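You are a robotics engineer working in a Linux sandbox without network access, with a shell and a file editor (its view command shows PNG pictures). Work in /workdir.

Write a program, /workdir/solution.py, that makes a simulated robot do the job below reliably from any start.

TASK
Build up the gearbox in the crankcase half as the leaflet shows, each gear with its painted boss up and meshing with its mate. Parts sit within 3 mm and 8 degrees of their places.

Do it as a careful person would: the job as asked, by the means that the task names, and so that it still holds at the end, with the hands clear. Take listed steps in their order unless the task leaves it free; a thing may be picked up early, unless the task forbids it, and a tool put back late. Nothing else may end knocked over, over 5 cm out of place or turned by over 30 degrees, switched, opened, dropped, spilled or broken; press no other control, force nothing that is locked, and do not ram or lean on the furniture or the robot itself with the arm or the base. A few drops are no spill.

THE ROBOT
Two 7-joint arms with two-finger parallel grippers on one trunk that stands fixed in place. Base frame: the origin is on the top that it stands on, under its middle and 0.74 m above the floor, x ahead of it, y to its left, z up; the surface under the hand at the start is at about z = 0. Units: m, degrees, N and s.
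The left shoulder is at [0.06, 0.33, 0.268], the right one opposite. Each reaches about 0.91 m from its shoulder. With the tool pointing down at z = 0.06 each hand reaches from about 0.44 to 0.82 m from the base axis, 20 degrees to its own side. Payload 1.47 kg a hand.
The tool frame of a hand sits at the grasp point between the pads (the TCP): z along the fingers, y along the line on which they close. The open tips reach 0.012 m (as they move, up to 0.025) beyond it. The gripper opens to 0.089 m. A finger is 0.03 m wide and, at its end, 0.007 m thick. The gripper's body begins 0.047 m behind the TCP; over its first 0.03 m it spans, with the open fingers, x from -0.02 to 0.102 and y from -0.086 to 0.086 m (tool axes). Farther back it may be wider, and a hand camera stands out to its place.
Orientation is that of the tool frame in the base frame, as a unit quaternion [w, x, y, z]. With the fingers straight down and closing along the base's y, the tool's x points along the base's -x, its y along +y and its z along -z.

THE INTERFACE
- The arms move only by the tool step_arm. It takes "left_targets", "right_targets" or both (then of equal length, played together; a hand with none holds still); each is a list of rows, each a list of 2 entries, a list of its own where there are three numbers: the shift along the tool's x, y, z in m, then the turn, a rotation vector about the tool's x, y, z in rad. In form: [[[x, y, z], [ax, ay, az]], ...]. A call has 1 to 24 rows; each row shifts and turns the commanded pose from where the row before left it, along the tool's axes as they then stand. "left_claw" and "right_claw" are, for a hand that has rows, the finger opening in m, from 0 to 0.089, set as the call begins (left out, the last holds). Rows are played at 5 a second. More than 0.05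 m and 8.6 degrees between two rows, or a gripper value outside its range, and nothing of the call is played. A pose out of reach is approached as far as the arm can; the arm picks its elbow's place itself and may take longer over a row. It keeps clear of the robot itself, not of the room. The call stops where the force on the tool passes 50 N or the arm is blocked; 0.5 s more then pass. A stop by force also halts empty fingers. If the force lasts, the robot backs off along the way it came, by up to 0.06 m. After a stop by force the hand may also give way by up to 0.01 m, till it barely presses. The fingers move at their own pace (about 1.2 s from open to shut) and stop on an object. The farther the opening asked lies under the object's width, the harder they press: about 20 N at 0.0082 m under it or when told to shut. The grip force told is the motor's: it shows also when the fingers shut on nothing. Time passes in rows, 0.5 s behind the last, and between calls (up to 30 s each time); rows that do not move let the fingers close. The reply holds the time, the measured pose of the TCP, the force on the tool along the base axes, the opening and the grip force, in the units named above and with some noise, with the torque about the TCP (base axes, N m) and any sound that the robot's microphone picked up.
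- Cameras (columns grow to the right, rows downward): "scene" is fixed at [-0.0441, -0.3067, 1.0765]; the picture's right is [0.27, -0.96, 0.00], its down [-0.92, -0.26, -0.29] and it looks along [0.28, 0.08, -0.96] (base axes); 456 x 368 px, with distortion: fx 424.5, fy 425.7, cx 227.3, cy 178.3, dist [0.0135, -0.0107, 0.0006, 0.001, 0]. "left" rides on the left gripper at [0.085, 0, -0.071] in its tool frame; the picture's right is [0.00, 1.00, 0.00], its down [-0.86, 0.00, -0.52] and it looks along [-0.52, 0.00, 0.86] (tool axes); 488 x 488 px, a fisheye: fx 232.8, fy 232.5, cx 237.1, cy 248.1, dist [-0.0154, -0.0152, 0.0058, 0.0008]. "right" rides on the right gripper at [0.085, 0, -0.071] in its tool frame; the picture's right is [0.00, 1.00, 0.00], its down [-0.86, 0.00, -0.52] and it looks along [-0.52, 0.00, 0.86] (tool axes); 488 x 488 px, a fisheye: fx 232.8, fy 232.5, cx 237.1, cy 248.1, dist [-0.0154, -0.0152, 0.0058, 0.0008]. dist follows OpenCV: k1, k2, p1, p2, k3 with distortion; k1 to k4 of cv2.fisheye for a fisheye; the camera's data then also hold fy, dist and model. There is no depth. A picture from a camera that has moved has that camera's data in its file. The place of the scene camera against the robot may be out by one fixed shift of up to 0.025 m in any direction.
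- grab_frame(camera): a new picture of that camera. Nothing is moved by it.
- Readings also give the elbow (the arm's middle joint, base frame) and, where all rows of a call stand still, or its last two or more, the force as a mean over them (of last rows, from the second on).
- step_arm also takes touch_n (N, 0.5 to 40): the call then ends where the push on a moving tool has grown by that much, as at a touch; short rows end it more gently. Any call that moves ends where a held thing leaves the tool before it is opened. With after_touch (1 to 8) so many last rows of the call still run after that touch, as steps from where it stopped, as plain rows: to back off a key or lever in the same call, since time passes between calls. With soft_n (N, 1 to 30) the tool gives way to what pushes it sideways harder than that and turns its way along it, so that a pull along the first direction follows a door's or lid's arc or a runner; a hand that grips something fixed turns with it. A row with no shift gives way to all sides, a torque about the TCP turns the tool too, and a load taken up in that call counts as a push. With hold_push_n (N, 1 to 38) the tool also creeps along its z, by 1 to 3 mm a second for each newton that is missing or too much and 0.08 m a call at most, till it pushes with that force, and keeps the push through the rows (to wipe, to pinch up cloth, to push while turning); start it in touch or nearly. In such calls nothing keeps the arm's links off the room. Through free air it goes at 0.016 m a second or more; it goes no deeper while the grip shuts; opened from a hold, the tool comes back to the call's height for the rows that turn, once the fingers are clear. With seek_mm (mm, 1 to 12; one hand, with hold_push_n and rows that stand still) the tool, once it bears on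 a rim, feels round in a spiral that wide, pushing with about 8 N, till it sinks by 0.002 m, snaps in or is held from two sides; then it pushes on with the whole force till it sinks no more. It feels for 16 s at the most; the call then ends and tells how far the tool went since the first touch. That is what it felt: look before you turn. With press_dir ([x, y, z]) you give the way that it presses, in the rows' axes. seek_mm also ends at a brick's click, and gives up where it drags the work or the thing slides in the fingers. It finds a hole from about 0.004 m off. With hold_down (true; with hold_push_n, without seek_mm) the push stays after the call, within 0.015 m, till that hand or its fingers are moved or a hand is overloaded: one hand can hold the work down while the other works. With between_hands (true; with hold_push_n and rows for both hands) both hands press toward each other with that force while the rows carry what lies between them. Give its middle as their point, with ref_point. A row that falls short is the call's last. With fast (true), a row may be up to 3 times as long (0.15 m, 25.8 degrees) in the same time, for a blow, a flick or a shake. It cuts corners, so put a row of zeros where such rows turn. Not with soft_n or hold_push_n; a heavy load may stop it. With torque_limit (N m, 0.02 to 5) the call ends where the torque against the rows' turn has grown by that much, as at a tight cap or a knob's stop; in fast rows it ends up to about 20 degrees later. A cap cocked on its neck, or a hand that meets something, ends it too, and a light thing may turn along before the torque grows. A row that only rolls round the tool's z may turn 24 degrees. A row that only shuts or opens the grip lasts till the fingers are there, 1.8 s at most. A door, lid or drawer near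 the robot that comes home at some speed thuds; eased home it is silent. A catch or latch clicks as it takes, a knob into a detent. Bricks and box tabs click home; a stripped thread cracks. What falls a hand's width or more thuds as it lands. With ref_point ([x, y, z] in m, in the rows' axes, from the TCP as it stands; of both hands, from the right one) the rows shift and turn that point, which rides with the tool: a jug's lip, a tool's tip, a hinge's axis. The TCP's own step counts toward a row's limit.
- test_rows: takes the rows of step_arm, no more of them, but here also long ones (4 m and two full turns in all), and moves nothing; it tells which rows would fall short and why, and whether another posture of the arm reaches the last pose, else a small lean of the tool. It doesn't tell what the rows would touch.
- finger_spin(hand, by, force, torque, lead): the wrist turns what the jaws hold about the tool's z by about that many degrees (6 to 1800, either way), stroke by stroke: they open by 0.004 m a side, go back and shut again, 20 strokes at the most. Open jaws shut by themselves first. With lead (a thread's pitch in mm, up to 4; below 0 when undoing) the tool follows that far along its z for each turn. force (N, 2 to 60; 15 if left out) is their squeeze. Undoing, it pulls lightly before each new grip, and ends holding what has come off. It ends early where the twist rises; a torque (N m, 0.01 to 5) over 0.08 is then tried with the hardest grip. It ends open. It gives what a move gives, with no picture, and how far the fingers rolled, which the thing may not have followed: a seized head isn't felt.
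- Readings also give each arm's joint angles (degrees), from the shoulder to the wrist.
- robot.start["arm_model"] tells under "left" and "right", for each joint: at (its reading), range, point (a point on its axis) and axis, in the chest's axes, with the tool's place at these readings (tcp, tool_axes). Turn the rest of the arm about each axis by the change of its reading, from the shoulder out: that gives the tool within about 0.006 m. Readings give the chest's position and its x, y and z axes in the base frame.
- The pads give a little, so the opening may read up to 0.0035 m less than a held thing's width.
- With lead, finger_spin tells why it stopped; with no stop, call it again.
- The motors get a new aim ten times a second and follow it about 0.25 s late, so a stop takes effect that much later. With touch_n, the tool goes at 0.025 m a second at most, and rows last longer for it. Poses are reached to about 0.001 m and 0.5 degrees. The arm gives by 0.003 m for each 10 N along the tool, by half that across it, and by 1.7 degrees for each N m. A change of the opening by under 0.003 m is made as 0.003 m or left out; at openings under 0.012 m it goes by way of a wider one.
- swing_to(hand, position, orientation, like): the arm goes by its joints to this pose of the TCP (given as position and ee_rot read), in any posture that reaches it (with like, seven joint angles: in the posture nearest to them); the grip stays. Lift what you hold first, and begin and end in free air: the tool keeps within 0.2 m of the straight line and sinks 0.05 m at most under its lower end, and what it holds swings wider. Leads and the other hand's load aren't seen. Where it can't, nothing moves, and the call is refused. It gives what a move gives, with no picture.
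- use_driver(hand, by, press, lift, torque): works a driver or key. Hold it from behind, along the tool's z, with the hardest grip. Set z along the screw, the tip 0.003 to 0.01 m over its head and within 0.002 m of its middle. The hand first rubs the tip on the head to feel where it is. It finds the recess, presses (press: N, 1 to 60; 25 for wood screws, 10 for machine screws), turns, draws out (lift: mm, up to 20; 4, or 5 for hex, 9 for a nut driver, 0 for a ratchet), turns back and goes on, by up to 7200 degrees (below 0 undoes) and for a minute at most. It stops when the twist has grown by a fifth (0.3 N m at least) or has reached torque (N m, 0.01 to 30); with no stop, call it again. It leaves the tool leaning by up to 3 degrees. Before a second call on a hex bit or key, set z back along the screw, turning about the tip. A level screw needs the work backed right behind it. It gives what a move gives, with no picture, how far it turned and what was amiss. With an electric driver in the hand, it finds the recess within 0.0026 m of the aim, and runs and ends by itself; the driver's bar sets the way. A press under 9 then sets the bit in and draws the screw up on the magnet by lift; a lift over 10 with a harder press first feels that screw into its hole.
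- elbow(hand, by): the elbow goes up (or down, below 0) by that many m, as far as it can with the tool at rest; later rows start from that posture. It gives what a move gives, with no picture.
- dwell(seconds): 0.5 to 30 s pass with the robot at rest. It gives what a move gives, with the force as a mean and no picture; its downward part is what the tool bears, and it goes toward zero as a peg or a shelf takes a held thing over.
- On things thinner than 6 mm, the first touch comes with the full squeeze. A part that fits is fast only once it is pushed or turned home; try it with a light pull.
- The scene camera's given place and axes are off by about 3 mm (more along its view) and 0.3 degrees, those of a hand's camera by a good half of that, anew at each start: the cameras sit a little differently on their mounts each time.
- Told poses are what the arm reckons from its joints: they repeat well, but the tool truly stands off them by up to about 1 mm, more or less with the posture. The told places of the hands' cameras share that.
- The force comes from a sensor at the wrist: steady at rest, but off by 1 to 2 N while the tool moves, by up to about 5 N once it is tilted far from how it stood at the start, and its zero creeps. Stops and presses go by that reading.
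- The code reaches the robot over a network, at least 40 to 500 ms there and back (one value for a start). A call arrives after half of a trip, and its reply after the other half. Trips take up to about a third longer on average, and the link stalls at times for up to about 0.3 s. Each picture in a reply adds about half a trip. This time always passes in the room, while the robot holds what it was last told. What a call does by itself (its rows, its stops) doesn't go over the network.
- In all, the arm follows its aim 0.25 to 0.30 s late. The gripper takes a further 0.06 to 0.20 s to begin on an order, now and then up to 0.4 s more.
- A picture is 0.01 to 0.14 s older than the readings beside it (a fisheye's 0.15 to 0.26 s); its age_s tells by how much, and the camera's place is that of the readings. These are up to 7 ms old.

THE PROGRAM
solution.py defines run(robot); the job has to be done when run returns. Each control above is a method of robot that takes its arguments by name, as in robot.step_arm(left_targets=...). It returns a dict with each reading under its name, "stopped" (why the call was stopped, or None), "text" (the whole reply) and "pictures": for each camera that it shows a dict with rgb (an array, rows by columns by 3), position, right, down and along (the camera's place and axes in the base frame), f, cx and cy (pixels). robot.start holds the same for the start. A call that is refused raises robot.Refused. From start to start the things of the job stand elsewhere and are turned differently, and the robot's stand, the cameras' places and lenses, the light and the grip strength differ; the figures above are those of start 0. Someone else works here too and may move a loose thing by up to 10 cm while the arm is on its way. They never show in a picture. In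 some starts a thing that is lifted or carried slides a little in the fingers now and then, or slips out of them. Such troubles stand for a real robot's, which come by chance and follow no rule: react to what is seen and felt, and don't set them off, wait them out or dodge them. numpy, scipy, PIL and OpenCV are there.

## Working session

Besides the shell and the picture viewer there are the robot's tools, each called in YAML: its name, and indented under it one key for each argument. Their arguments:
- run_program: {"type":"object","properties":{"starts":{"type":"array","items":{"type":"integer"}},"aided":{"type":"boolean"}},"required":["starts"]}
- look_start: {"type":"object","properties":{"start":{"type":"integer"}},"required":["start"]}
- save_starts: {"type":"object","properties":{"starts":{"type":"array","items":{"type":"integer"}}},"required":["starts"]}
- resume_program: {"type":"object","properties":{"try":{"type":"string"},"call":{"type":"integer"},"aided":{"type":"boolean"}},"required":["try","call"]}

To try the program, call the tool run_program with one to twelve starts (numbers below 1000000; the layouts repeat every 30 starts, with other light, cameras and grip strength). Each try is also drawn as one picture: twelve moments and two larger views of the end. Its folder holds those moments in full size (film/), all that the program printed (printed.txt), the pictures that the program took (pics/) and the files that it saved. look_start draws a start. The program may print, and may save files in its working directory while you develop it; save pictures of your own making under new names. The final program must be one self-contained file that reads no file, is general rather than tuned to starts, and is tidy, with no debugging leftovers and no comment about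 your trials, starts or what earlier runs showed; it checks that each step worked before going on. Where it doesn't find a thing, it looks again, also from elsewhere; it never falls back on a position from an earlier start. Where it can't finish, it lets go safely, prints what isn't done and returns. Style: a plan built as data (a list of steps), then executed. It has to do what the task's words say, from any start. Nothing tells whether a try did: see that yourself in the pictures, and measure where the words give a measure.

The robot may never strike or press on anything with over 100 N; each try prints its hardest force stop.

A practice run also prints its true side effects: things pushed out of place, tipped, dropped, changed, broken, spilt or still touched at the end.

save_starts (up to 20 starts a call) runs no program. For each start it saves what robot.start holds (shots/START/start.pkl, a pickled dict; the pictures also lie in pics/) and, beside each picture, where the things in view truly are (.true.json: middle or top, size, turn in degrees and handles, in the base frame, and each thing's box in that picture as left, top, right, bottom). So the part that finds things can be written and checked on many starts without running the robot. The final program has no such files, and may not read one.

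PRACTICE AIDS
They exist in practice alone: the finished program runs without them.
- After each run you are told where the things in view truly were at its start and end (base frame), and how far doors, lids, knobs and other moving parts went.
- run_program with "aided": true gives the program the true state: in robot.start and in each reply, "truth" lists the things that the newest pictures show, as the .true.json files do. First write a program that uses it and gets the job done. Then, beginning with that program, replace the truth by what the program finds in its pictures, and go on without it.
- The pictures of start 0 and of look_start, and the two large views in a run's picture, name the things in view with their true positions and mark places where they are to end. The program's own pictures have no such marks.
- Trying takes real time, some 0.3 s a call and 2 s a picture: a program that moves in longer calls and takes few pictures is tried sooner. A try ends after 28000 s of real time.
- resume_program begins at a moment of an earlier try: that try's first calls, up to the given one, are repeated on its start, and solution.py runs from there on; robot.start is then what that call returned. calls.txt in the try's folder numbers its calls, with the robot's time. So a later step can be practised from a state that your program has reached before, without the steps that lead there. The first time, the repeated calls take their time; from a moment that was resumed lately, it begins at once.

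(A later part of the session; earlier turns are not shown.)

```bash
cd /workdir && ./build.sh && cmp solution.py old/final_031.py && echo same && wc -l solution.py && ls && cat build.sh && cat t_sv.py
```

```text
same
2248 solution.py
__pycache__
_a.py
ba.py
ba1.py
bk.sh
build.sh
cal.pkl
cam.py
d3.py
dev_collect.py
devlib.py
drops.pkl
dv.py
ed.py
find.pkl
held.pkl
loc.pkl
mont.py
old
pics
rp.py
runs
seat.pkl
shots
solution.py
src
start0
sv.pkl
t24.pkl
t_c.py
t_case.py
t_chg.py
t_col.py
t_conf.py
t_dim.py
t_drop.py
t_end.py
t_find.py
t_find_show.py
t_fix.py
t_fix2.py
t_fix3.py
t_h.py
t_held.py
t_lay.py
t_loc.py
t_mem.py
t_moved.py
t_ov.py
t_plan.py
t_rank.py
t_seat.py
t_sv.py
t_terms.py
tr.sh
truth.py
v
x_drop.py
x_exp.py
x_phys.py
x_phys2.py
x_phys3.py
x_phys4.py
x_trace.py
#!/bin/bash
cd /workdir
if [ $# -gt 0 ]; then cat src/*.py "$@" > solution.py; else cat src/*.py | grep -v '^ *TRACE(' > solution.py; fi
python -m py_compile solution.py
"replays the survey of tries from their pictures; compares with the layout's known places"
from dv import *
from PIL import Image
import os
SH['dowel']=DOWEL
NAME={sh:n for n,sh in SH.items()}
LOC=pickle.load(open('loc.pkl','rb'))
CAM=np.array([[0,1,0],[-0.857,0,-0.515],[-0.515,0,0.857]]).T
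def pics(run):
    for f in sorted(glob.glob(f'runs/{run}/pics/*_left.json')+glob.glob(f'runs/{run}/pics/*_right.json'),key=lambda f:int(os.path.basename(f).split('_')[0])):
        k,side=os.path.basename(f)[:-5].split('_')
        if int(k):yield int(k),side,f
def load(f,mount=np.zeros(9),white=np.ones(3),gap=88.8):
    d=json.load(open(f));d['rgb']=np.array(Image.open(f[:-4]+'png').convert('RGB'))
    v=View(d,None,gap,mount,white);ax=Rotation.from_matrix(v.told.axes@np.linalg.inv(CAM)).as_matrix()
    v.tool=Pose(v.told.at-ax@CAMERA_IN_TOOL,ax);return v
class Fake:
    class Refused(Exception):pass
    def __init__(s,k):s.start=pickle.load(open(f'shots/{k}/start.pkl','rb'))
def setup(run):
    s=int(run.split('start')[1])%30;P=list(pics(run))[:17];cf=f'runs/{run}/cal.pkl'
    if not os.path.exists(cf):
        case=Pose(survey_data(s)[1].astype(float));M={}
        for side in('left','right'):
            V=[load(f) for k,sd,f in P if sd==side][:4]
            c,m,a=fit_case(case,V,np.zeros(9),(2,.25),(8,6,5,3,2,1.5,1.5));m[6:]=case.at-c.at
            M[side]=m,white_of(case,[replace(v,mount=m) for v in V])
        pickle.dump(M,open(cf,'wb'))
    M=pickle.load(open(cf,'rb'));V=[load(f,*M[sd]) for k,sd,f in P]
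    b=Bench(Fake(s));c=b.case=Pose(survey_data(s)[1].astype(float));H=b.hull(V);b.room=b.body+fixed_solids(c);built=[x for x in b.room if not x.plain]
    b.room+=[large_thing(c,f) for f in H.footprints() if gaps_to(built,f.mean(0)[None,None]+5*UP).min()>5]
    b.M=M
    return b,V,H,s
def known(s):return [(n,Pose(*p).along(SH[n].height/2)) for n,p in LOC[s] if p]
def work(run):
    b,V,H,s=setup(run);b.locate(H,V);K=known(s);o=[];offers=LAST['offers'][0]
    right=lambda sh,q:any(n==NAME[sh] and norm(m-q.along(sh.height/2))<8 for n,m in K)
    for p in b.parts:
        n=NAME[p.shape]
        if not p.pose:o.append(f'MISSING {n}')
        elif not right(p.shape,p.pose):o.append(f'WRONG {n} {p.middle.round()} t{between(p.pose.axis,UP):.0f} {p.score:.2f} true offers '+str([round(float(x),2) for x,sh,q in offers if sh is p.shape and right(sh,q)][:4]))
        elif p.score<.55:o.append(f'{n} {p.score:.2f}')
    return run,o,[(float(x),NAME[sh],q.at,q.axes,right(sh,q)) for x,sh,q in offers]
if __name__=='__main__':
    from multiprocessing import Pool
    runs=[os.path.basename(r) for a in sys.argv[1:] for r in sorted(glob.glob(f'runs/{a}*'))]
    R=Pool(2).map(work,runs,1)
    for r in R:
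        if r[1]:print(r[0],'; '.join(r[1]))
    pickle.dump(R,open('sv.pkl','wb'));print(len(R))
```

```bash
cd /workdir && cat src/35_find.py
```

```text
# ---------------------------------------------------------------- finding parts

VOXEL = 4.0
LEVELS = (0, 12, 20)
FOUND, SURE = 0.46, 0.6


class Hull:
    """A box of the room in voxels: how surely each one is filled, with which paint, and how surely it is empty.

    Parts are sought in it with their lowest points at some levels.
    """

    def __init__(self, views, low, high, levels=LEVELS):
        self.low, self.levels = low, levels
        size = np.ceil((high - low) / VOXEL).astype(int)
        self.evidence = np.zeros((BACKGROUND + 1, *size), np.float32)
        for first in range(0, size[0], 8):
            slab = self.evidence[:, first:first + 8]
            grid = self.points(np.moveaxis(np.indices(slab.shape[1:]), 0, -1) + (first, 0, 0))
            counts, sums = np.zeros(slab.shape[1:]), np.zeros((*slab.shape[1:], BACKGROUND + 1))
            for view in views:
                near = np.nonzero(norm(grid[:, :, 0] - view.pose.at) < 470)
                cells = view.cells(view.project(grid[near]))
                sums[near] += view.tints(cells) * view.free[cells][..., None]
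                counts[near] += view.free[cells]
            shares = np.moveaxis(np.maximum(sums, 0), -1, 0) / np.maximum(counts, 2)
            filled = shares[:BACKGROUND].sum(0) ** 2
            slab[:] = [filled, *(filled ** 0.3 * shares[1:BACKGROUND] ** 0.7), 1 - filled]

    def points(self, cells):
        return self.low + VOXEL * cells

    def footprints(self):
        """Where large things stand."""
        filled = (self.evidence[GREY, :, :, :1] > 0.6).astype(np.uint8)
        labels, count = ndimage.label(cv2.morphologyEx(filled, cv2.MORPH_OPEN, np.ones((9, 9), np.uint8)))
        patches = [np.argwhere(labels[..., None] == label) for label in range(1, count + 1)]
        return [self.points(cells) for cells in patches if len(cells) > 400]

    def leave_out(self, solids, margin):
        for cells in np.array_split(np.argwhere(self.evidence[GREY] > 0.03), 12):
            inside = gaps_to(solids, self.points(cells)[:, None], margin).min(1) < margin
            self.evidence[(slice(BACKGROUND), *cells[inside].T)] = 0

    def match(self, shape, axes, level):
        """For a part that rests on a level in one attitude: how well it matches at each place, and its foot's height.

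        The upper side counts for more, since low down bare steel mirrors the board.
        """
        foot = level - shape.lowest(axes)
        core = shape.core @ axes.T
        weights = 0.3 + (core[:, 2] - core[:, 2].min()) / np.ptp(core[:, 2])
        surround = shape.surround @ axes.T
        surround = surround[surround[:, 2] > core[:, 2].mean() - 3][:40]
        painted = spaced(shape.skin_tint != GREY, 30)
        groups = [(core, GREY, weights / weights.sum()), (surround, BACKGROUND, 0.7 / len(surround)),
                  (shape.skin[painted] @ axes.T, shape.skin_tint[painted], 0.5 / max(len(painted), 1))]
        _, rows, columns, layers = self.evidence.shape
        total = np.zeros((rows, columns), np.float32)
        for points, channels, weights in groups:
            cells = np.round((points + (foot - self.low[2]) * UP) / VOXEL).astype(int)
            for i, j, k, channel, weight in np.broadcast(*cells.T, channels, weights):
                layer = self.evidence[channel, max(i, 0):rows + min(i, 0), max(j, 0):columns + min(j, 0),
                                      min(max(k, 0), layers - 1)]
                total[max(-i, 0):rows - max(i, 0), max(-j, 0):columns - max(j, 0)] += np.float32(weight) * layer
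        return total, foot

    def guesses(self, shape, attitudes, count):
        """The distinct poses in which a part matches best."""
        found, distinct = [], []
        for axes, level in itertools.product(attitudes, self.levels):
            total, foot = self.match(shape, axes, level)
            peaks = np.argwhere((total >= cv2.dilate(total, np.ones((5, 5), np.uint8))) & (total > 0.65))
            for i, j in peaks[np.argsort(-total[tuple(peaks.T)])[:count]]:
                found.append((total[i, j], i, j, foot, axes))
        for _, i, j, foot, axes in sorted(found, key=lambda guess: -guess[0]):
            pose = Pose(self.points(vec(i, j, 0)) + (foot - self.low[2]) * UP, axes)
            if not any(norm(pose.along(shape.height / 2) - other.along(shape.height / 2)) < 10
                       and between(pose.axis, other.axis) < 35 for other in distinct):
                distinct.append(pose)
            if len(distinct) == count:
                break
        return distinct


def tipped(slant, count):
    return [turn(heading(side), slant) for side in np.arange(count) * 360 / count]


def attitudes(shape):
    """The ways in which a part may rest: upright, lying, leaning."""
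    if not shape.round:
        return [[turn(UP, side) @ turn(EAST, slant) for side in range(0, end, 15)]
                for slant, end in ((0, 180), (90, 360), (60, 360))]
    if shape.height > 2 * shape.radius + 5:
        return [[np.eye(3)], tipped(90, 36) + tipped(180, 1),
                [axes for slant in (20, 35, 48, 60, 72, 82, 105, 130) for axes in tipped(slant, 24)]]
    return [[np.eye(3)], tipped(28, 8) + tipped(180, 1), tipped(55, 8) + tipped(90, 12) + tipped(150, 8)]


def is_vacant(shape, pose, parts):
    """Whether a part at a pose would fill none of the same room as the known ones."""
    return all(np.mean(other.shape.distance(other.pose.local(pose(shape.skin))) < 0.5) < 0.08
               and np.mean(shape.distance(pose.local(other.pose(other.shape.skin))) < 0.5) < 0.08
               for other in parts if other.pose)


def implausible(shape, pose, solids):
    """Whether a part at a pose would float, or be deep inside something tall such as the leaflet."""
    tall, skin = [solid for solid in solids if solid.high[2] > RIM_TOP + 5], pose(shape.skin)[:, None]
    return gaps_to(solids, skin).min() > 5 or np.mean(gaps_to(tall, skin).min(1) < -8) > 0.3


def play_of(shape):
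    """The shifts and turns by which a rough pose may be out."""
    tilt = min(12, 250 / max(shape.height, 2 * shape.radius))
    return vec(2, 2, 2, tilt, tilt, tilt)


def rested(shape, pose, solids, level=None):
    """The nearest pose in which a part stands or lies flat on the bench, the board, the rail or the case."""
    standing = abs(pose.axis[2]) > 0.7
    axis = unit(pose.axis * ((0, 0, 1) if standing else (1, 1, 0)))
    pose = pose.turned(swing(pose.axis, axis), pose.along(shape.height / 2))
    if not shape.round:
        pose = pose.turned(swing(pose.axes[:, 0], unit(pose.axes[:, 0] * (1, 1, 0))), pose.along(shape.height / 2))
    low = pose.at[2] + shape.lowest(pose.axes)
    levels = LEVELS + (CASE_FLOOR, CRANK_BOSS[2], MAIN_SEAT[2])
    probes = np.array([[vec(*pose.along(shape.height / 2)[:2], level - 2)] for level in levels])
    borne = gaps_to(solids, probes).min(1) < 0
    levels = [level for level, held in zip(levels, borne) if held][int(borne[1]):]
    return pose.shifted(((level or min(levels, key=lambda level: abs(level - low))) - low) * UP)


def polished(shape, pose, views, solids, spread):
    sights = sights_of(shape, pose, views, solids)
    if not sights:
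        return pose, 0.0
    finds = [jostle(sights, pose, spread, 4)]
    if spread[3] and finds[0][1] > 0.4 and finds[0][0].axis[2] < 0.99:
        finds += [jostle(sights, finds[0][0], spread * (1, 1, 1, wider, wider, wider), 7, 100) for wider in (1, 1.4, 1.8)]
    pose, _ = max(finds, key=lambda find: find[1])
    fitted, _ = fit_pose(sights, pose, 2 * spread + 0.01)
    scores = rate(sights, [pose, fitted])
    return (fitted if scores[1] > scores[0] - 0.03 else pose), scores.max()


def refined(shape, pose, views, solids):
    """The pose near a rough one that the pictures bear out best, resting flat if they allow it, and its score."""
    flat, flat_score = polished(shape, rested(shape, pose, solids), views, solids, play_of(shape) * (1, 1, 0, 0, 0, 1))
    apart = between(flat.axis, pose.axis) > 10 or norm(flat.at - pose.at) > 7
    free, free_score = polished(shape, pose if apart else flat, views, solids, play_of(shape))
    if flat_score > free_score - 0.04 or abs(free.axis[2]) > 0.99 and norm(free.at - flat.at) < 3:
        return flat, max(flat_score, free_score - 0.04)
    return free, free_score - 0.04


def end_for_end(shape, pose):
    """The pose turned over, with the part's bulk kept where it is."""
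    return pose.turned(turn(pose.axes[:, 1], 180), pose.along(shape.bulk))


def either_way(shape, pose, views, solids):
    """A rough pose refined, or else the same end for end; in doubt a part stands the right way up."""
    ways = [pose] if shape.reversible else [pose, end_for_end(shape, pose)]
    return max((refined(shape, way, views, solids) for way in ways), key=lambda found: found[1] + 0.03 * found[0].axis[2])


def candidates(shape, guesses, views, solids, known, judge, count):
    """The few of some rough poses that the pictures bear out best, refined and scored."""
    tried = []
    for pose in guesses:
        sights = sights_of(shape, pose, views, solids)
        if sum(sight.share > 0.3 for sight in sights) > 1:
            tried.append(jostle(sights, pose, play_of(shape) * (1 if pose.axis[2] == 1 else 2), 4, 50))
    tried = [find for find in tried if not implausible(shape, find[0], solids) and is_vacant(shape, find[0], known)]
    tried.sort(key=lambda find: -(find[1] + judge(*find)))
    return [refined(shape, pose, views, solids) for pose, _ in tried[:count]]


@dataclass(eq=False)
class Part:
    """One of the gearbox' parts. While it is sought, it has a doubtful pose or none, and maybe a spot where it was lost.

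    Its score is that of its find; later pictures have to reach the bar for it to count as still there.
    """
    shape: Shape
    pose: Pose = None
    score: float = 0.0
    bar: float = 0.0
    sought: bool = True
    lost_at: np.ndarray = None
    seated: bool = False
    mishaps: Counter = field(default_factory=Counter)
    refuted: list = field(default_factory=list)

    def find(self, pose, score):
        self.pose, self.score, self.sought = pose, score, score < SURE
        self.expect(score)

    def expect(self, score):
        self.bar = np.clip(score - 0.15, 0.35, 0.5)

    def lose(self, near):
        self.pose, self.score, self.sought, self.lost_at = None, 0.0, True, near

    def refute(self):
        """Notes that the part is not to be had where it seemed to be."""
        self.refuted.append(self.middle)
        self.lose(self.middle)

    @property
    def middle(self):
        return self.pose.along(self.shape.height / 2)

    @property
    def solid(self):
        return Solid(self.pose, self.shape.low, self.shape.high, self.shape.distance)


def credit(shape, pose, score, refuted, casting, berths):
    """A find's score, less for standing on a thin edge or being sunk in the casting; barely enough at a refuted spot."""
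    score -= 0.15 * (shape.height < 3 and abs(pose.axis[2]) < 0.4)
    if not any(owner is shape and norm(pose.along(shape.height / 2) - berth.along(shape.height / 2)) < 6
               for owner, berth in berths):
        depth = -np.percentile(gaps_to(casting, pose(shape.skin)[:, None]).min(1), 10)
        score -= 0.05 * np.clip(depth - 1.5, 0, 5)
    repeats = sum(norm(pose.along(shape.height / 2) - spot) < 8 for spot in refuted)
    return min(score, FOUND + (score - FOUND) * 0.3 ** repeats)


def locate(parts, hulls, views, room, berths, caution=0.0, casting=()):
    """Finds the parts that are sought, trying some berths and their doubtful poses along with the hulls' guesses.

    The striking ones come first, as a piece of one can pass for a plain part. Caution holds a find back till more
    attitudes have been tried. Gives the doubtful finds, the best first.
    """
    offers = [(part.score, part.shape, part.pose) for part in parts if part.sought and part.pose]
    for part in parts:
        part.pose = None if part.sought else part.pose
    stages = [[part for part in parts if part.shape not in (MAIN_SHAFT, LAY_SHAFT, WASHER, DOWEL)],
              [part for part in parts if part.shape in (MAIN_SHAFT, LAY_SHAFT)],
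              [part for part in parts if part.shape in (WASHER, DOWEL)]]
    passes = [(0, 5, 0.62 + caution), (1, 12, 0.6 + caution), (2, 16, 0.56), (0, 16, 0.54), (2, 80, FOUND), (0, 16, FOUND)]
    for stage, (way, tries, bar) in itertools.product(stages, passes):
        known = [part for part in parts if part.pose]
        missing = [part for part in stage if not part.pose]
        solids = room + [part.solid for part in known]
        for hull in hulls if missing else ():
            hull.leave_out([part.solid for part in known], 4)
            for shape, count in Counter(part.shape for part in missing).items():
                guesses = hull.guesses(shape, attitudes(shape)[way], tries * count + 2)
                guesses += [pose for owner, pose in berths if owner is shape and not way]
                refuted = [spot for part in missing if part.shape is shape for spot in part.refuted]
                judge = partial(credit, shape, refuted=refuted, casting=casting, berths=berths)
                offers += [(judge(pose, score), shape, pose)
                           for pose, score in candidates(shape, guesses, views, solids, known, judge, count + way + 1)]
        offers.sort(key=lambda offer: -offer[0])
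        for score, shape, pose in offers:
            takers = [part for part in missing if part.shape is shape and not part.pose]
            if takers and score > bar and is_vacant(shape, pose, parts):
                takers[0].find(pose, score)
    TRACE("offers", offers)
    return [(shape, pose.along(shape.height / 2)) for _, shape, pose in offers if is_vacant(shape, pose, parts)]
```

```bash
cd /workdir && export OMP_NUM_THREADS=1 OPENBLAS_NUM_THREADS=1 && ls runs | sed 's/_start.*//' | uniq -c | tail -12 && (timeout 3000 python t_sv.py 027 028 029 030 031 032 033 > sv_base.txt 2>&1; cp sv.pkl sv_base.pkl; cat sv_base.txt)
```

```text
      6 022
      2 023
      2 024
     12 025
      1 026
     12 027
     12 028
     12 029
     12 030
     12 031
     12 032
      7 033
Still running in the background as job /tmp/bash_jobs.1000/102d5f712065 (pid 4122).
```

```bash
cd /workdir && cat src/70_bench.py
```

```text
# ---------------------------------------------------------------- the bench: what is known of it, and moving over it

TALLEST_LOOSE = 120
LOOK_HEIGHT = 215
MOST_PROUD = 25
SEATED = 0.44


class Bench:
    """The room and the parts as far as they are known, and the arms that move among them."""

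    def __init__(self, robot):
        self.robot = robot
        self.arms = [Arm(robot, side) for side in ("left", "right")]
        self.arms[1].other, self.arms[0].other = self.arms
        self.parts = [Part(step.shape) for step in PLAN]
        self.body = robot_solids([arm.shoulder for arm in self.arms])
        self.room = self.body
        self.case = None
        self.firsts = {}
        self.doubted = set()

    def solids(self, *but, berth=0.0):
        """The room and the parts but some, with a berth round the loose ones."""
        return self.room + [part.solid.grown(berth) if berth and not part.seated else part.solid
                            for part in self.parts if part.pose and part not in but]

    def loose(self, shape=None):
        return [part for part in self.parts if part.pose and not part.seated and shape in (None, part.shape)]

    def route(self, arm, goal):
        """Poses that lead up, across as low as is safe, and down to a goal, with room for a load to have slid."""
        start, carry, points = arm.tool, arm.carry, hand_points(round(arm.gap + PLAY))
        if carry:
            load = carry.held(carry.part.shape.halo)
            points = np.concatenate([points, load, load - 15 * UP @ start.axes])
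        solids = [solid for solid in self.solids(carry and carry.part) if solid not in self.body]
        solids += [hand_solid(arm.other.tool, arm.other.gap)] if arm.other.carry else []
        floor = TALLEST_LOOSE + 12 if norm((goal.at - start.at)[:2]) > 45 else 0
        for top in np.median([start.at[2], goal.at[2], CRUISE]) + np.arange(0, 300, 15):
            ends = at_height(start, top), at_height(goal, top)
            across = [ends[0]] + arm.sweep_on(*ends)
            passed = [pose for a, b in zip(across, across[1:]) for pose in straight(a, b, 20)]
            if (min(pose(points)[:, 2].min() for pose in passed) > floor
                    and gaps_along(solids, points, passed, 14).min() >= 14):
                break
        return straight(start, ends[0]) + across[1:] + straight(ends[1], goal)

    def make_way(self, arm):
        """Gets an arm ready to move, and the other one out of its way unless it holds something."""
        other = arm.other
        if not other.carry and norm(other.tool.at - other.rest.at) > 30:
            other.play(other.rows(self.route(other, other.rest)))
        if abs(arm.read("joint angles")[2]) > 30 and between(arm.tool.axis, -UP) < 35:
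            arm.raise_elbow()

    def can_reach(self, carry):
        self.make_way(carry.arm)
        return carry.arm.can_visit(carry.pick, carry.place)

    def travel(self, arm, goal, opening=None, leeway=5):
        """Brings a hand to rest at a pose in free air, to within a leeway in mm and in degrees."""
        self.make_way(arm)
        for remedy in None, arm.raise_elbow, arm.unwind:
            if remedy:
                remedy()
            route = self.route(arm, goal)
            if arm.carry and not arm.reaches(route):
                continue
            stopped = arm.play(arm.rows(route) + [STILL] * 2, opening)
            if arm.carry:
                arm.carry.check()
            if stopped:
                raise Setback(f"the {arm.side} arm was stopped: {stopped}")
            if max(norm(arm.tool.at - goal.at), norm(turn_of(arm.tool.axes.T @ goal.axes))) < leeway:
                return
        raise Setback(f"the {arm.side} arm falls short")

    def stand(self, arm, at, side):
        """The nearest pose to an upright one that the arm takes with ease, clear of all things."""
        out = (at - arm.shoulder) * (1, 1, 0)
        at = at + unit(out) * (np.clip(norm(out), 215, 660) - norm(out))
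        tool = upright_tool(at, azimuth(out) + np.clip(wrap(side - azimuth(out)), -150, 150))
        while arm.apart(tool) < 140 and norm(tool.at - arm.shoulder) > 300:
            tool = tool.shifted(-10 * unit(out))
        while gaps_along(self.solids(), hand_points(round(arm.gap)), [tool], 22).min() < 22:
            tool = tool.shifted(0.03 * (self.case.at - tool.at) * (1, 1, 0) + 6 * UP)
        return tool

    def view_from(self, arm, at, side):
        self.travel(arm, self.stand(arm, at, side), leeway=70)
        return arm.look()

    def survey(self):
        """Finds the case, calibrates the hands' cameras on it, and finds the parts."""
        views = [arm.view_of(self.robot.start) for arm in self.arms]
        for side in (120, 60, 0):
            self.case, score = spot_case(views)
            self.room = self.body + fixed_solids(self.case)
            tours = [self.tour(arm) for arm in self.arms if score > 0.5]
            if tours and all(tours):
                break
            views = [self.view_from(arm, vec(300, arm.sign * 60, 330), -arm.sign * side) for arm in self.arms]
        else:
            raise Setback("the crankcase is nowhere to be seen")
        views = sum(tours, [])
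        hull = self.hull(views)
        self.room = self.body + fixed_solids(self.case)
        built = [solid for solid in self.room if not solid.plain]
        self.room += [large_thing(self.case, footprint) for footprint in hull.footprints()
                      if gaps_to(built, footprint.mean(0)[None, None] + 5 * UP).min() > 5]
        self.follow(self.locate(hull, views))

    def tour(self, arm):
        """A hand's views of the case and of its side of the bench; none if the case is not where it seemed."""
        views = [self.survey_view(arm, *stand) for stand in SURVEY[arm.side][:4]]
        arm.mount[6:8] = np.mean([view.tool(CAMERA_IN_TOOL) - view.told.at for view in views], 0)[:2]
        case, mount, agreement = fit_case(self.case, views, arm.mount, (2, 0.25), (8, 6, 5, 3, 2, 1.5, 1.5))
        TRACE("tour", arm.side, agreement, case.at)
        if agreement < 0.5:
            return []
        self.case, arm.mount = case, mount
        arm.white = arm.white * white_of(case, [replace(view, mount=mount) for view in views])
        views = [replace(view, mount=mount, white=arm.white) for view in views]
        views += [self.survey_view(arm, *stand) for stand in SURVEY[arm.side][4:]]
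        self.firsts[arm] = [replace(view) for view in views if view.tool.at[2] > 180]
        return views

    def survey_view(self, arm, x, y, z, side):
        return self.view_from(arm, self.case(vec(x, y, z)), side + azimuth(self.case.axes[:, 0]))

    def hull(self, views, area=WORK_AREA, levels=LEVELS):
        corners = self.case(corners_of(*area))
        return Hull(views, corners.min(0), corners.max(0), levels)

    def locate(self, hull, views, caution=0.0):
        over_case = Solid(self.case, vec(-90, -140, 0), vec(105, 135, 200), rim_distance)
        hull.leave_out([solid for solid in self.room if not solid.plain] + [over_case], 3)
        berths = [(shape, self.case * Pose(at, turn(UP, 90))) for shape, at in BERTHS]
        return locate(self.parts, [hull], views, self.room, berths, caution)

    def follow(self, leads):
        """Looks from all round at a few spots where a part that is still missing may have been seen."""
        spots = []
        for shape, spot in leads:
            if (any(part.shape is shape and not part.pose for part in self.parts) and len(spots) < 4
                    and all(norm(spot - other) > 80 for other in spots)):
                spots.append(spot)
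                self.search_round(spot)

    def search_round(self, spot):
        """Looks at a spot from all round for the parts that are sought."""
        arm = min(self.arms, key=lambda arm: abs(norm((spot - arm.shoulder)[:2]) - 400))
        sides = azimuth(spot - arm.shoulder) + vec(-130, -45, 45, 130) + CHANCE.uniform(-15, 15)
        views = [self.view_from(arm, vec(*spot[:2], LOOK_HEIGHT) + 20 * heading(side), side) for side in sides]
        self.review(views, spot)
        x, y, _ = self.case.local(spot)
        self.locate(self.hull(views, (vec(x - 200, y - 200, 0), vec(x + 200, y + 200, TALLEST_LOOSE))), views, 0.2)

    def search_changes(self):
        """Looks for the parts that are sought where the case and the bench no longer look as they did at first."""
        views, changes, sought = [], [], [part for part in self.parts if part.sought]
        for arm, firsts in self.firsts.items():
            for first in firsts:
                self.travel(arm, first.tool, first.gap, leeway=20)
                views.append(arm.look())
                changes.append(views[-1].against(first, CASE_FLOOR))
        over_case = [view for view in changes if norm((view.tool.at - self.case.at)[:2]) < 80]
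        hulls = [self.hull(over_case, CASE_AREA, range(CASE_FLOOR - 12, SHAFT_TOP, 6)),
                 self.hull(changes, levels=range(0, CASE_FLOOR + 1, 6))]
        seats = [(step.shape, step.home(self.case)) for step in PLAN]
        casting = [solid for solid in fixed_solids(self.case) if not solid.plain]
        locate(self.parts, hulls, changes, [solid.as_plain() for solid in self.room], seats, 0.2, casting)
        for part in sought:
            if part.pose and (sights := sights_of(part.shape, part.pose, views, self.solids(part))):
                part.expect(rate(sights, [part.pose])[0])

    def search_all(self):
        """Looks all over the bench for the parts that are sought, from other places each time."""
        views = [self.survey_view(arm, *(stand + CHANCE.uniform(-1, 1, 4) * (40, 40, 0, 40) + (0, 0, 20, 0)))
                 for arm in self.arms for stand in SURVEY[arm.side][3:]]
        self.follow(self.locate(self.hull(views), views, 0.2))

    def review(self, views, spot):
        """Tells whether the loose parts near a spot are where they were; those that are not count as lost."""
        gone = []
        for part in set(self.loose()) - self.doubted:
            if norm((part.middle - spot)[:2]) < 160:
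                sights = sights_of(part.shape, part.pose, views, self.solids(part))
                if any(sight.share > 0.6 for sight in sights):
                    _, score = jostle(sights, part.pose, (1.5, 1.5, 1, 1, 1, 1), 3)
                    TRACE("review", part, score)
                    if score < part.bar:
                        gone.append(part)
        for part in gone:
            part.refute()
        self.doubted.update(gone)
        return not gone

    def case_in(self, view, arm):
        """The case's pose as a view from close by shows it, which takes in the arm's own error there."""
        case, _, agreement = fit_case(self.case, [view], arm.mount, (0.01, 0.001), (2, 1.5, 1.5))
        return case if agreement > 0.1 and norm(case.at - self.case.at) < 3 else self.case

    def look_at_seat(self, step, part):
        """How far over its seat the pictures put a part, and how well they bear that out; in doubt from three sides."""
        wanted, solids = Part(step.shape, step.home(self.case)), self.solids(part)
        arm = min(self.arms, key=lambda arm: norm(arm.tool.at - wanted.middle))
        above, skin = vec(*wanted.middle[:2], wanted.solid.high[2] + 60), wanted.pose(step.shape.skin[:60])
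        sides = lean_and_side(arm.tool.axes)[1] + vec(0, 70, -70, 140, -140)
        stands = [self.stand(arm, above + 25 * heading(side), side) for side in sides]
        stands.sort(key=lambda tool: meets(solids, skin, tool(CAMERA_IN_TOOL) - skin).mean()
                    + between(tool.axes[:, 0], arm.tool.axes[:, 0]) / 500
                    + 0.4 * (not step.shape.round) * (tool.axes[:, 0] @ wanted.pose.axes[:, 0]) ** 2)
        rises, marks, shares = np.arange(-3, MOST_PROUD), [], []
        for tool in stands[:3]:
            self.travel(arm, tool)
            view = arm.look()
            home = step.home(self.case_in(view, arm))
            sight = Sight(step.shape, home, view, solids)
            poses = [home.shifted(vec(x, y, rise)) for rise in rises for x, y in itertools.product((-0.6, 0, 0.6), repeat=2)]
            marks.append(rate([sight], poses).reshape(len(rises), -1).max(1))
            shares.append(sight.share + 0.01)
            scores = np.average(marks, 0, shares)
            TRACE("seat", view, step, part, rises, marks[-1], sight.share)
            if scores.max() > SEATED + 0.06 and rises[scores.argmax()] < 4:
                break
        return rises[scores.argmax()], scores.max()

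    def free_places(self, part, axes):
        """A few poses on the board, far from all else, in which a part can rest about in an attitude."""
        x0, x1, y0, y1, top = WOODEN_BLOCKS[0]
        spots = self.case(np.stack(np.meshgrid(np.arange(x0 + 50, x1 - 49, 15), np.arange(y0 + 50, y1 - 49, 15),
                                               [top + 4.0]), -1).reshape(-1, 3))
        room = gaps_to([solid for solid in self.solids() if solid.high[2] > top + 1], spots[:, None], 85).min(1)
        merit = room - 0.1 * norm(spots - self.case.at) - 0.05 * norm(spots - part.middle)
        left, places = spots[[k for k in np.argsort(-merit) if room[k] > 0.7 * room.max()]], []
        while len(left) and len(places) < 3:
            places.append(rested(part.shape, Pose(left[0] - axes[:, 2] * (1, 1, 0) * part.shape.height / 2, axes), self.room, top))
            left = left[norm(left - left[0]) > 100]
        return places
```

```bash
cd /workdir && cat src/80_job.py
```

```text
# ---------------------------------------------------------------- fitting the parts

ATTEMPTS = 16
TAMPING_GAP = 20
MOST_SLIDE = 40
MADE_OUT = 0.4


class Fitter:
    """Carries out the plan's steps."""

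    def __init__(self, bench):
        self.bench = bench

    def fit(self, step):
        """Fits one part, with fresh attempts after setbacks. Tells whether it sits."""
        self.bench.doubted.clear()
        for _ in range(ATTEMPTS):
            try:
                self.let_go()
                if part := self.recover(step) or self.advance(step):
                    self.confirm(step, part)
                    return True
            except Setback as setback:
                print(f"{step}: {setback}")
        return False

    def recover(self, step):
        """Looks for the parts that are sought, ever more widely. Gives the step's part if that is at its seat."""
        bench, home = self.bench, step.home(self.bench.case)
        lost = [part for part in bench.parts if not part.pose and part.lost_at is not None]
        for part in lost:
            if part.shape is step.shape and norm((part.lost_at - home.at)[:2]) < 40:
                rise, score = bench.look_at_seat(step, part)
                if score > SEATED + 0.06 + 0.01 * rise:
                    part.find(home.shifted(rise * UP), score)
                    part.sought = False
                    return part
        for part in lost:
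            spot, part.lost_at = part.lost_at, None
            if part.sought:
                bench.search_round(spot)
        if any(part.sought for part in lost) or not bench.loose(step.shape):
            bench.search_changes()
        if all(part.sought and part.refuted for part in bench.loose(step.shape)):
            bench.search_all()
        for part in bench.loose():
            part.sought = False
        return None

    def advance(self, step):
        """Makes one carry toward a step's end. Gives the part if it has been put in its seat."""
        home = step.handed_in(self.bench.case)
        carry = self.choose(step.shape, home)
        TRACE("carry", carry, carry.target is home)
        try:
            self.pick(carry)
            if carry.target.at[2] > IN_THE_AIR:
                carry = self.hand_over(carry, home)
            if carry.target is not home:
                return self.set_down(carry)
            self.insert(step, carry)
        except Setback as setback:
            carry.part.mishaps[carry.arm, carry.grip] += setback.blame
            raise
        return carry.part

    def choose(self, shape, home):
        """The next carry for one of the parts of a shape."""
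        bench = self.bench
        parts = [part for part in bench.loose(shape) if norm((part.middle - home.at)[:2]) < 15] or bench.loose(shape)
        if carry := Choice(bench, home).best(parts):
            return carry
        for part in parts:
            part.refute()
        raise Setback("no grip on it is in reach" if parts else "it is nowhere to be seen")

    def hand_over(self, give, home):
        """Holds the part out, and lets the other hand take it. Gives that hand's carry."""
        bench, giver, part = self.bench, give.arm, give.part
        bench.travel(giver, give.placing(give.target))
        views, part.pose = [giver.look()], give.pose
        for _ in range(3):
            if not self.see_held(give, *views):
                raise Setback("it cannot be made out in the fingers")
            if len(views) > 1 and between(give.pose.axis, part.pose.axis) < 7:
                break
            part.pose = give.pose
            if not (take := Choice(bench, home).taken_over(give)):
                raise Setback("the other hand cannot take it over")
            bench.travel(take.arm, take.pick.shifted(-80 * take.pick.axis), take.grip.opening)
            views.append(take.arm.look())
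            give.check()
        TRACE("carry", take, take.target is home)
        pick, part.pose = moved_with(take.pick, part.pose, give.pose, not part.shape.round), give.pose
        self.grip(take, pick)
        self.release(give)
        giver.move(giver.tool.shifted(-70 * giver.tool.axis))
        take.check()
        return take

    def pick(self, carry):
        """Looks at the part from two sides, grips it and lifts it."""
        bench, part, arm, shape, grip = self.bench, carry.part, carry.arm, carry.part.shape, carry.grip
        side = lean_and_side(carry.pick.axes)[1] - 80 * np.sign(arm.twist(carry.pick))
        overview = bench.view_from(arm, vec(*part.middle[:2], max(LOOK_HEIGHT - 40, part.solid.high[2] + 110)), side)
        if not bench.review([overview], part.middle):
            raise Setback("something is not where it was", 0)
        bench.travel(arm, stood_off(carry.pick, part, grip.width), grip.opening)
        close_up = arm.look()
        pose, score = either_way(shape, carry.source, [overview, close_up], bench.solids(part))
        close = Sight(shape, pose, close_up, bench.solids(part))
        TRACE("inspect", part, pose, score, rate([close], [pose])[0])
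        if score < part.bar or close.share > 0.5 and rate([close], [pose])[0] < part.bar - 0.1:
            part.refute()
            raise Setback("it is not where it was", 0.2)
        part.pose = pose
        pick = moved_with(carry.pick, carry.source, pose, not shape.round)
        if norm(pose.at - carry.source.at) > 6 or between(pick.axis, carry.pick.axis) > 7:
            raise Setback("it lies otherwise than it seemed", 0.2)
        self.grip(carry, pick)
        stopped = arm.move(arm.tool.shifted(25 * UP), 5, touch_n=10)
        carry.check()
        if stopped:
            arm.move(pick, 3, touch_n=4)
            self.release(carry)
            raise Setback("it is caught on something")

    def grip(self, carry, pick):
        """Goes down over the part by feel, and shuts the fingers on it."""
        part, arm, grip = carry.part, carry.arm, carry.grip
        above = stood_off(pick, part, grip.width)
        arm.move(above.shifted(14 * pick.axis))
        arm.move(pick.shifted(grip.sink * pick.axis), 1.5 if grip.sink else 4, touch_n=4)
        if (pick.at - arm.tool.at) @ pick.axis > 2.5:
            arm.move(above, 10)
            raise Setback("the fingers met something")
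        arm.set_fingers(grip.width - grip.squeeze)
        TRACE("closed", arm, pick)
        if not arm.pinches(grip.width):
            arm.set_fingers(max(arm.gap + grip.play, grip.opening))
            arm.move(above, 10)
            part.refute()
            raise Setback("the fingers did not close on it")
        carry.grasp(part.pose)

    def see_held(self, carry, *views):
        """Measures how the part lies in the fingers, as it may have slid or swung. Tells whether it is made out.

        A short part that hangs level in a good grip hardly swings before it has borne on something.
        """
        shape, tool = carry.part.shape, carry.arm.tool
        solids = self.bench.solids(carry.part)

        def sights_at(pose):
            return [Sight(shape, pose, view, solids + [hand_solid(tool, carry.arm.gap)] * (view is not views[0])) for view in views]

        expected, pinch = tool * carry.held, tool(carry.pinch)
        steady = shape.height <= 20 and carry.grip.cost < 2 and carry.source.axis[2] * expected.axis[2] > 0.99 and not carry.borne
        downs = [tool.axes @ unit(-UP @ pose.axes * (1, 0, 1)) for pose in (tool, carry.pick)]
        slips = list(itertools.product(downs, range(-3, int(min(shape.height + 8, MOST_SLIDE))), (0, -1, 1)))
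        poses, odds = [], []
        for angle in 0, -5, 5, -11, 11, -18, 18, -26, 26, -35, 35, -45, 45:
            swung = expected.turned(turn(tool.axes[:, 1], angle), pinch)
            poses += [swung.shifted(slide * down + aside * np.cross(tool.axes[:, 1], down)) for down, slide, aside in slips]
            odds += [0.002 * abs(slide) + 0.03 * abs(aside) + (0.08 if steady else 0.01) * np.sqrt(abs(angle))
                     for _, slide, aside in slips]
        pose = poses[(rate(sights_at(expected), poses) - odds).argmax()]
        sights = sights_at(pose)
        pose, _ = fit_pose(sights, pose, (1, 0.3, 1, 0.5, 0.7 if steady else 2, 0.1), axes=tool.axes)
        score = max(sight.rate(pose.at[None], pose.axes[None])[0] for sight in sights)
        TRACE("held", views[0], carry, pose, score)
        if score > MADE_OUT:
            carry.held = tool.inverse() * pose
        return score > MADE_OUT

    def see_mouth(self, step, carry, view):
        """The part's pose at home and where it enters its seat, as a view from close by shows them."""
        bench = self.bench
        home = step.home(bench.case_in(view, carry.arm))
        mouth = at_height(home, step.mouth)
        for shaft in bench.parts:
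            if shaft.shape is step.shaft:
                solids = bench.solids(shaft, carry.part) + [Part(step.shape, carry.pose).solid]
                pose, _ = fit_pose([Sight(shaft.shape, shaft.pose, view, solids)], shaft.pose, (1, 1, 0.01, 1, 1, 0.01))
                mouth = Pose(vec(*pose.along(shaft.shape.height)[:2], step.mouth), home.axes)
        TRACE("mouth", home.at - step.home(bench.case).at, mouth.at - at_height(home, step.mouth).at)
        return home, mouth

    def insert(self, step, carry):
        """Brings the part over its seat, aims by sight, lowers it by feel and lets go of it."""
        bench, arm, hover = self.bench, carry.arm, 20 if step.shaft else 30
        for _ in range(4):
            over = carry.placing(at_height(carry.target, step.mouth + hover))
            toward_camera = unit((over(CAMERA_IN_TOOL) - carry.target.at) * (1, 1, 0))
            bench.travel(arm, over.shifted(-30 * toward_camera) if step.shaft else over)
            view = arm.look()
            if not self.see_held(carry, view):
                raise Setback("it cannot be made out in the fingers")
            place, solids = carry.placing(carry.target), bench.solids(carry.part)
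            if between(place.axis, over.axis) > 8 or gaps_along(solids, hand_points(carry.grip.opening), [place]).min() < -1.5:
                if not carry.divert([carry.target], solids):
                    raise Setback("it has shifted too far in the fingers")
                continue
            home, mouth = self.see_mouth(step, carry, view)
            arm.move(at_height(carry.placing(mouth), max(arm.tool.at[2], carry.placing(mouth).at[2] + 14)))
            if self.lower(step, carry, mouth, home):
                carry.part.pose = home
                return self.release(carry)
            arm.move(arm.tool.shifted((step.mouth + hover - carry.pose.at[2]) * UP), 5, touch_n=15)
            carry.check()
        raise Setback("it does not go in")

    def lower(self, step, carry, mouth, home):
        """Lowers the part till it bears; feels for the hole on a rim, and turns a gear till its teeth mesh."""
        arm, depth, carry.borne = carry.arm, step.mouth - step.foot, True

        def left():
            carry.check()
            return carry.pose.at[2] - step.foot

        if not arm.move(carry.placing(mouth.shifted(6 * UP)), 5, touch_n=4):
            way = straight(arm.tool, carry.placing(mouth.shifted(-min(6, depth) * UP)), 4)
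            way += straight(way[-1], carry.placing(home.shifted(-2 * UP)), 5)
            arm.play(arm.rows(way), touch_n=3)
        TRACE("down", carry, left())
        if left() > depth - 3:
            arm.press(3)
        if left() > depth - min(3, depth / 4):
            arm.press(5, seek_mm=3)
            TRACE("seek", carry, left())
        if 10 < left() < depth - 2:
            arm.move(arm.tool.shifted(-(left() + 2) * UP), 5, touch_n=6)
            TRACE("on", carry, left())
        for sense in (1, -1, -1, 1) if step.shaft and step.shape.teeth else ():
            if 3 < left() < depth - 10:
                arm.press(3, [arm.tool.turned(turn(UP, sense * angle), carry.pose.at) for angle in range(2, 25, 2)])
                TRACE("twist", carry, left())
        if step.tamped:
            return left() < depth + 4
        arm.press(step.push)
        TRACE("push", carry, left())
        if 2 < left() < 0.6 * depth:
            self.see_held(carry, arm.look())
        return left() < 0.6 * depth

    def release(self, carry):
        """Opens the fingers and draws them off the part."""
        arm = carry.arm
        arm.set_fingers(carry.grip.opening)
        arm.carry = None
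        arm.move(stood_off(arm.tool, carry.part, carry.grip.width), 10)

    def tamp(self, step):
        """Pushes a part home with the finger tips, after rubbing it round if it stands proud."""
        bench, top = self.bench, step.home(self.bench.case).along(step.shape.height + tip_reach(TAMPING_GAP))
        arm = min(bench.arms, key=lambda arm: norm(arm.tool.at - top))
        home = upright_tool(top, lean_and_side(arm.tool.axes)[1])
        bench.travel(arm, home.shifted(16 * UP), TAMPING_GAP)
        arm.move(home.shifted(-2 * UP), 3, touch_n=3)
        TRACE("tamp", arm.tool.at - top)
        if arm.tool.at[2] > top[2] + 1.5:
            arm.press(4, [arm.tool.shifted(2 * np.sin(np.radians(angle / 4)) * heading(angle)) for angle in range(30, 721, 30)])
        arm.press(step.push)
        TRACE("tamp", arm.tool.at - top)
        arm.move(home.shifted(30 * UP))

    def confirm(self, step, part):
        """Checks by sight that the part sits at home."""
        if step.tamped:
            self.tamp(step)
        rise, score = self.bench.look_at_seat(step, part)
        if score < SEATED + 0.01 * max(rise - 4, 0):
            part.lose(part.middle)
            raise Setback("it is not to be seen at its seat")
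        part.seated = rise < 4
        part.pose = step.home(self.bench.case).shifted(0 if part.seated else rise * UP)
        part.expect(score)
        if not part.seated:
            raise Setback(f"it stands {rise} mm proud")

    def set_down(self, carry):
        """Puts the part down at its target, by feel."""
        arm = carry.arm
        self.bench.travel(arm, carry.placing(carry.target.shifted(30 * UP)))
        self.see_held(carry, arm.look())
        arm.move(at_height(carry.placing(carry.target), max(arm.tool.at[2], carry.placing(carry.target).at[2] + 14)))
        if not arm.move(carry.placing(carry.target.shifted(5 * UP)), 5, touch_n=4):
            arm.move(carry.placing(carry.target.shifted(-4 * UP)), 1.5, touch_n=2)
        carry.check()
        carry.part.pose = carry.target
        self.release(carry)

    def let_go(self):
        """Puts aside what a hand still holds after a setback: upright if it can, else as it lay."""
        for carry in [arm.carry for arm in self.bench.arms if arm.carry]:
            carry.check()
            carry.part.pose, solids = carry.pose, self.bench.solids(carry.part)
            if not any(carry.divert(self.bench.free_places(carry.part, axes), solids) for axes in (np.eye(3), carry.source.axes)):
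                carry.target, carry.place = carry.source, carry.pick
            self.set_down(carry)

    def finish(self):
        """Leaves the hands empty and clear of the work."""
        for _ in range(3):
            try:
                self.let_go()
                for arm in self.bench.arms:
                    self.bench.travel(arm, arm.rest)
                return
            except Setback as setback:
                print(setback)


def stood_off(tool, part, opening):
    """The tool drawn back along itself till the finger tips are well clear of a part."""
    return tool.shifted((tool.local(part.pose(part.shape.skin))[:, 2].min() - tip_reach(opening) - 22) * tool.axis)


def run(robot):
    bench = Bench(robot)
    fitter, undone = Fitter(bench), list(PLAN)
    try:
        bench.survey()
        while undone and fitter.fit(undone[0]):
            undone.pop(0)
    except Setback as setback:
        print(setback)
    fitter.finish()
    print("Not done: " + ", ".join(map(str, undone)) if undone else "The gearbox is built up.")
```

```bash
cd /workdir && cat sv_base.txt
```

```text
027_start0 dowel 0.54
027_start29 kick start spindle 0.54
029_start32 kick start spindle 0.54
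029_start39 kick start spindle 0.53
030_start51 WRONG main shaft [528. 125.  51.] t49 0.52 true offers []
030_start59 kick start spindle 0.52
030_start69 kick start spindle 0.47
030_start81 WRONG main shaft [528. 124.  51.] t48 0.51 true offers []
031_start120 dowel 0.54
031_start126 WRONG dowel [ 187. -251.   17.] t90 0.62 true offers [0.61, 0.6, 0.6, 0.58]
031_start129 kick start spindle 0.53
032_start138 dowel 0.54; dowel 0.53
032_start139 WRONG yellow marked main gear [296. 300.  16.] t168 0.56 true offers [0.54, 0.53, 0.53, 0.53]; WRONG thrust washer [108.  17.  19.] t135 0.55 true offers [0.78, 0.77, 0.76, 0.75]
032_start141 WRONG main shaft [528. 124.  51.] t49 0.53 true offers []
033_start129 kick start spindle 0.52
033_start139 yellow marked main gear 0.54
033_start140 WRONG dowel [542. 136.   5.] t90 0.59 true offers [0.6, 0.59, 0.59, 0.57]
79
```

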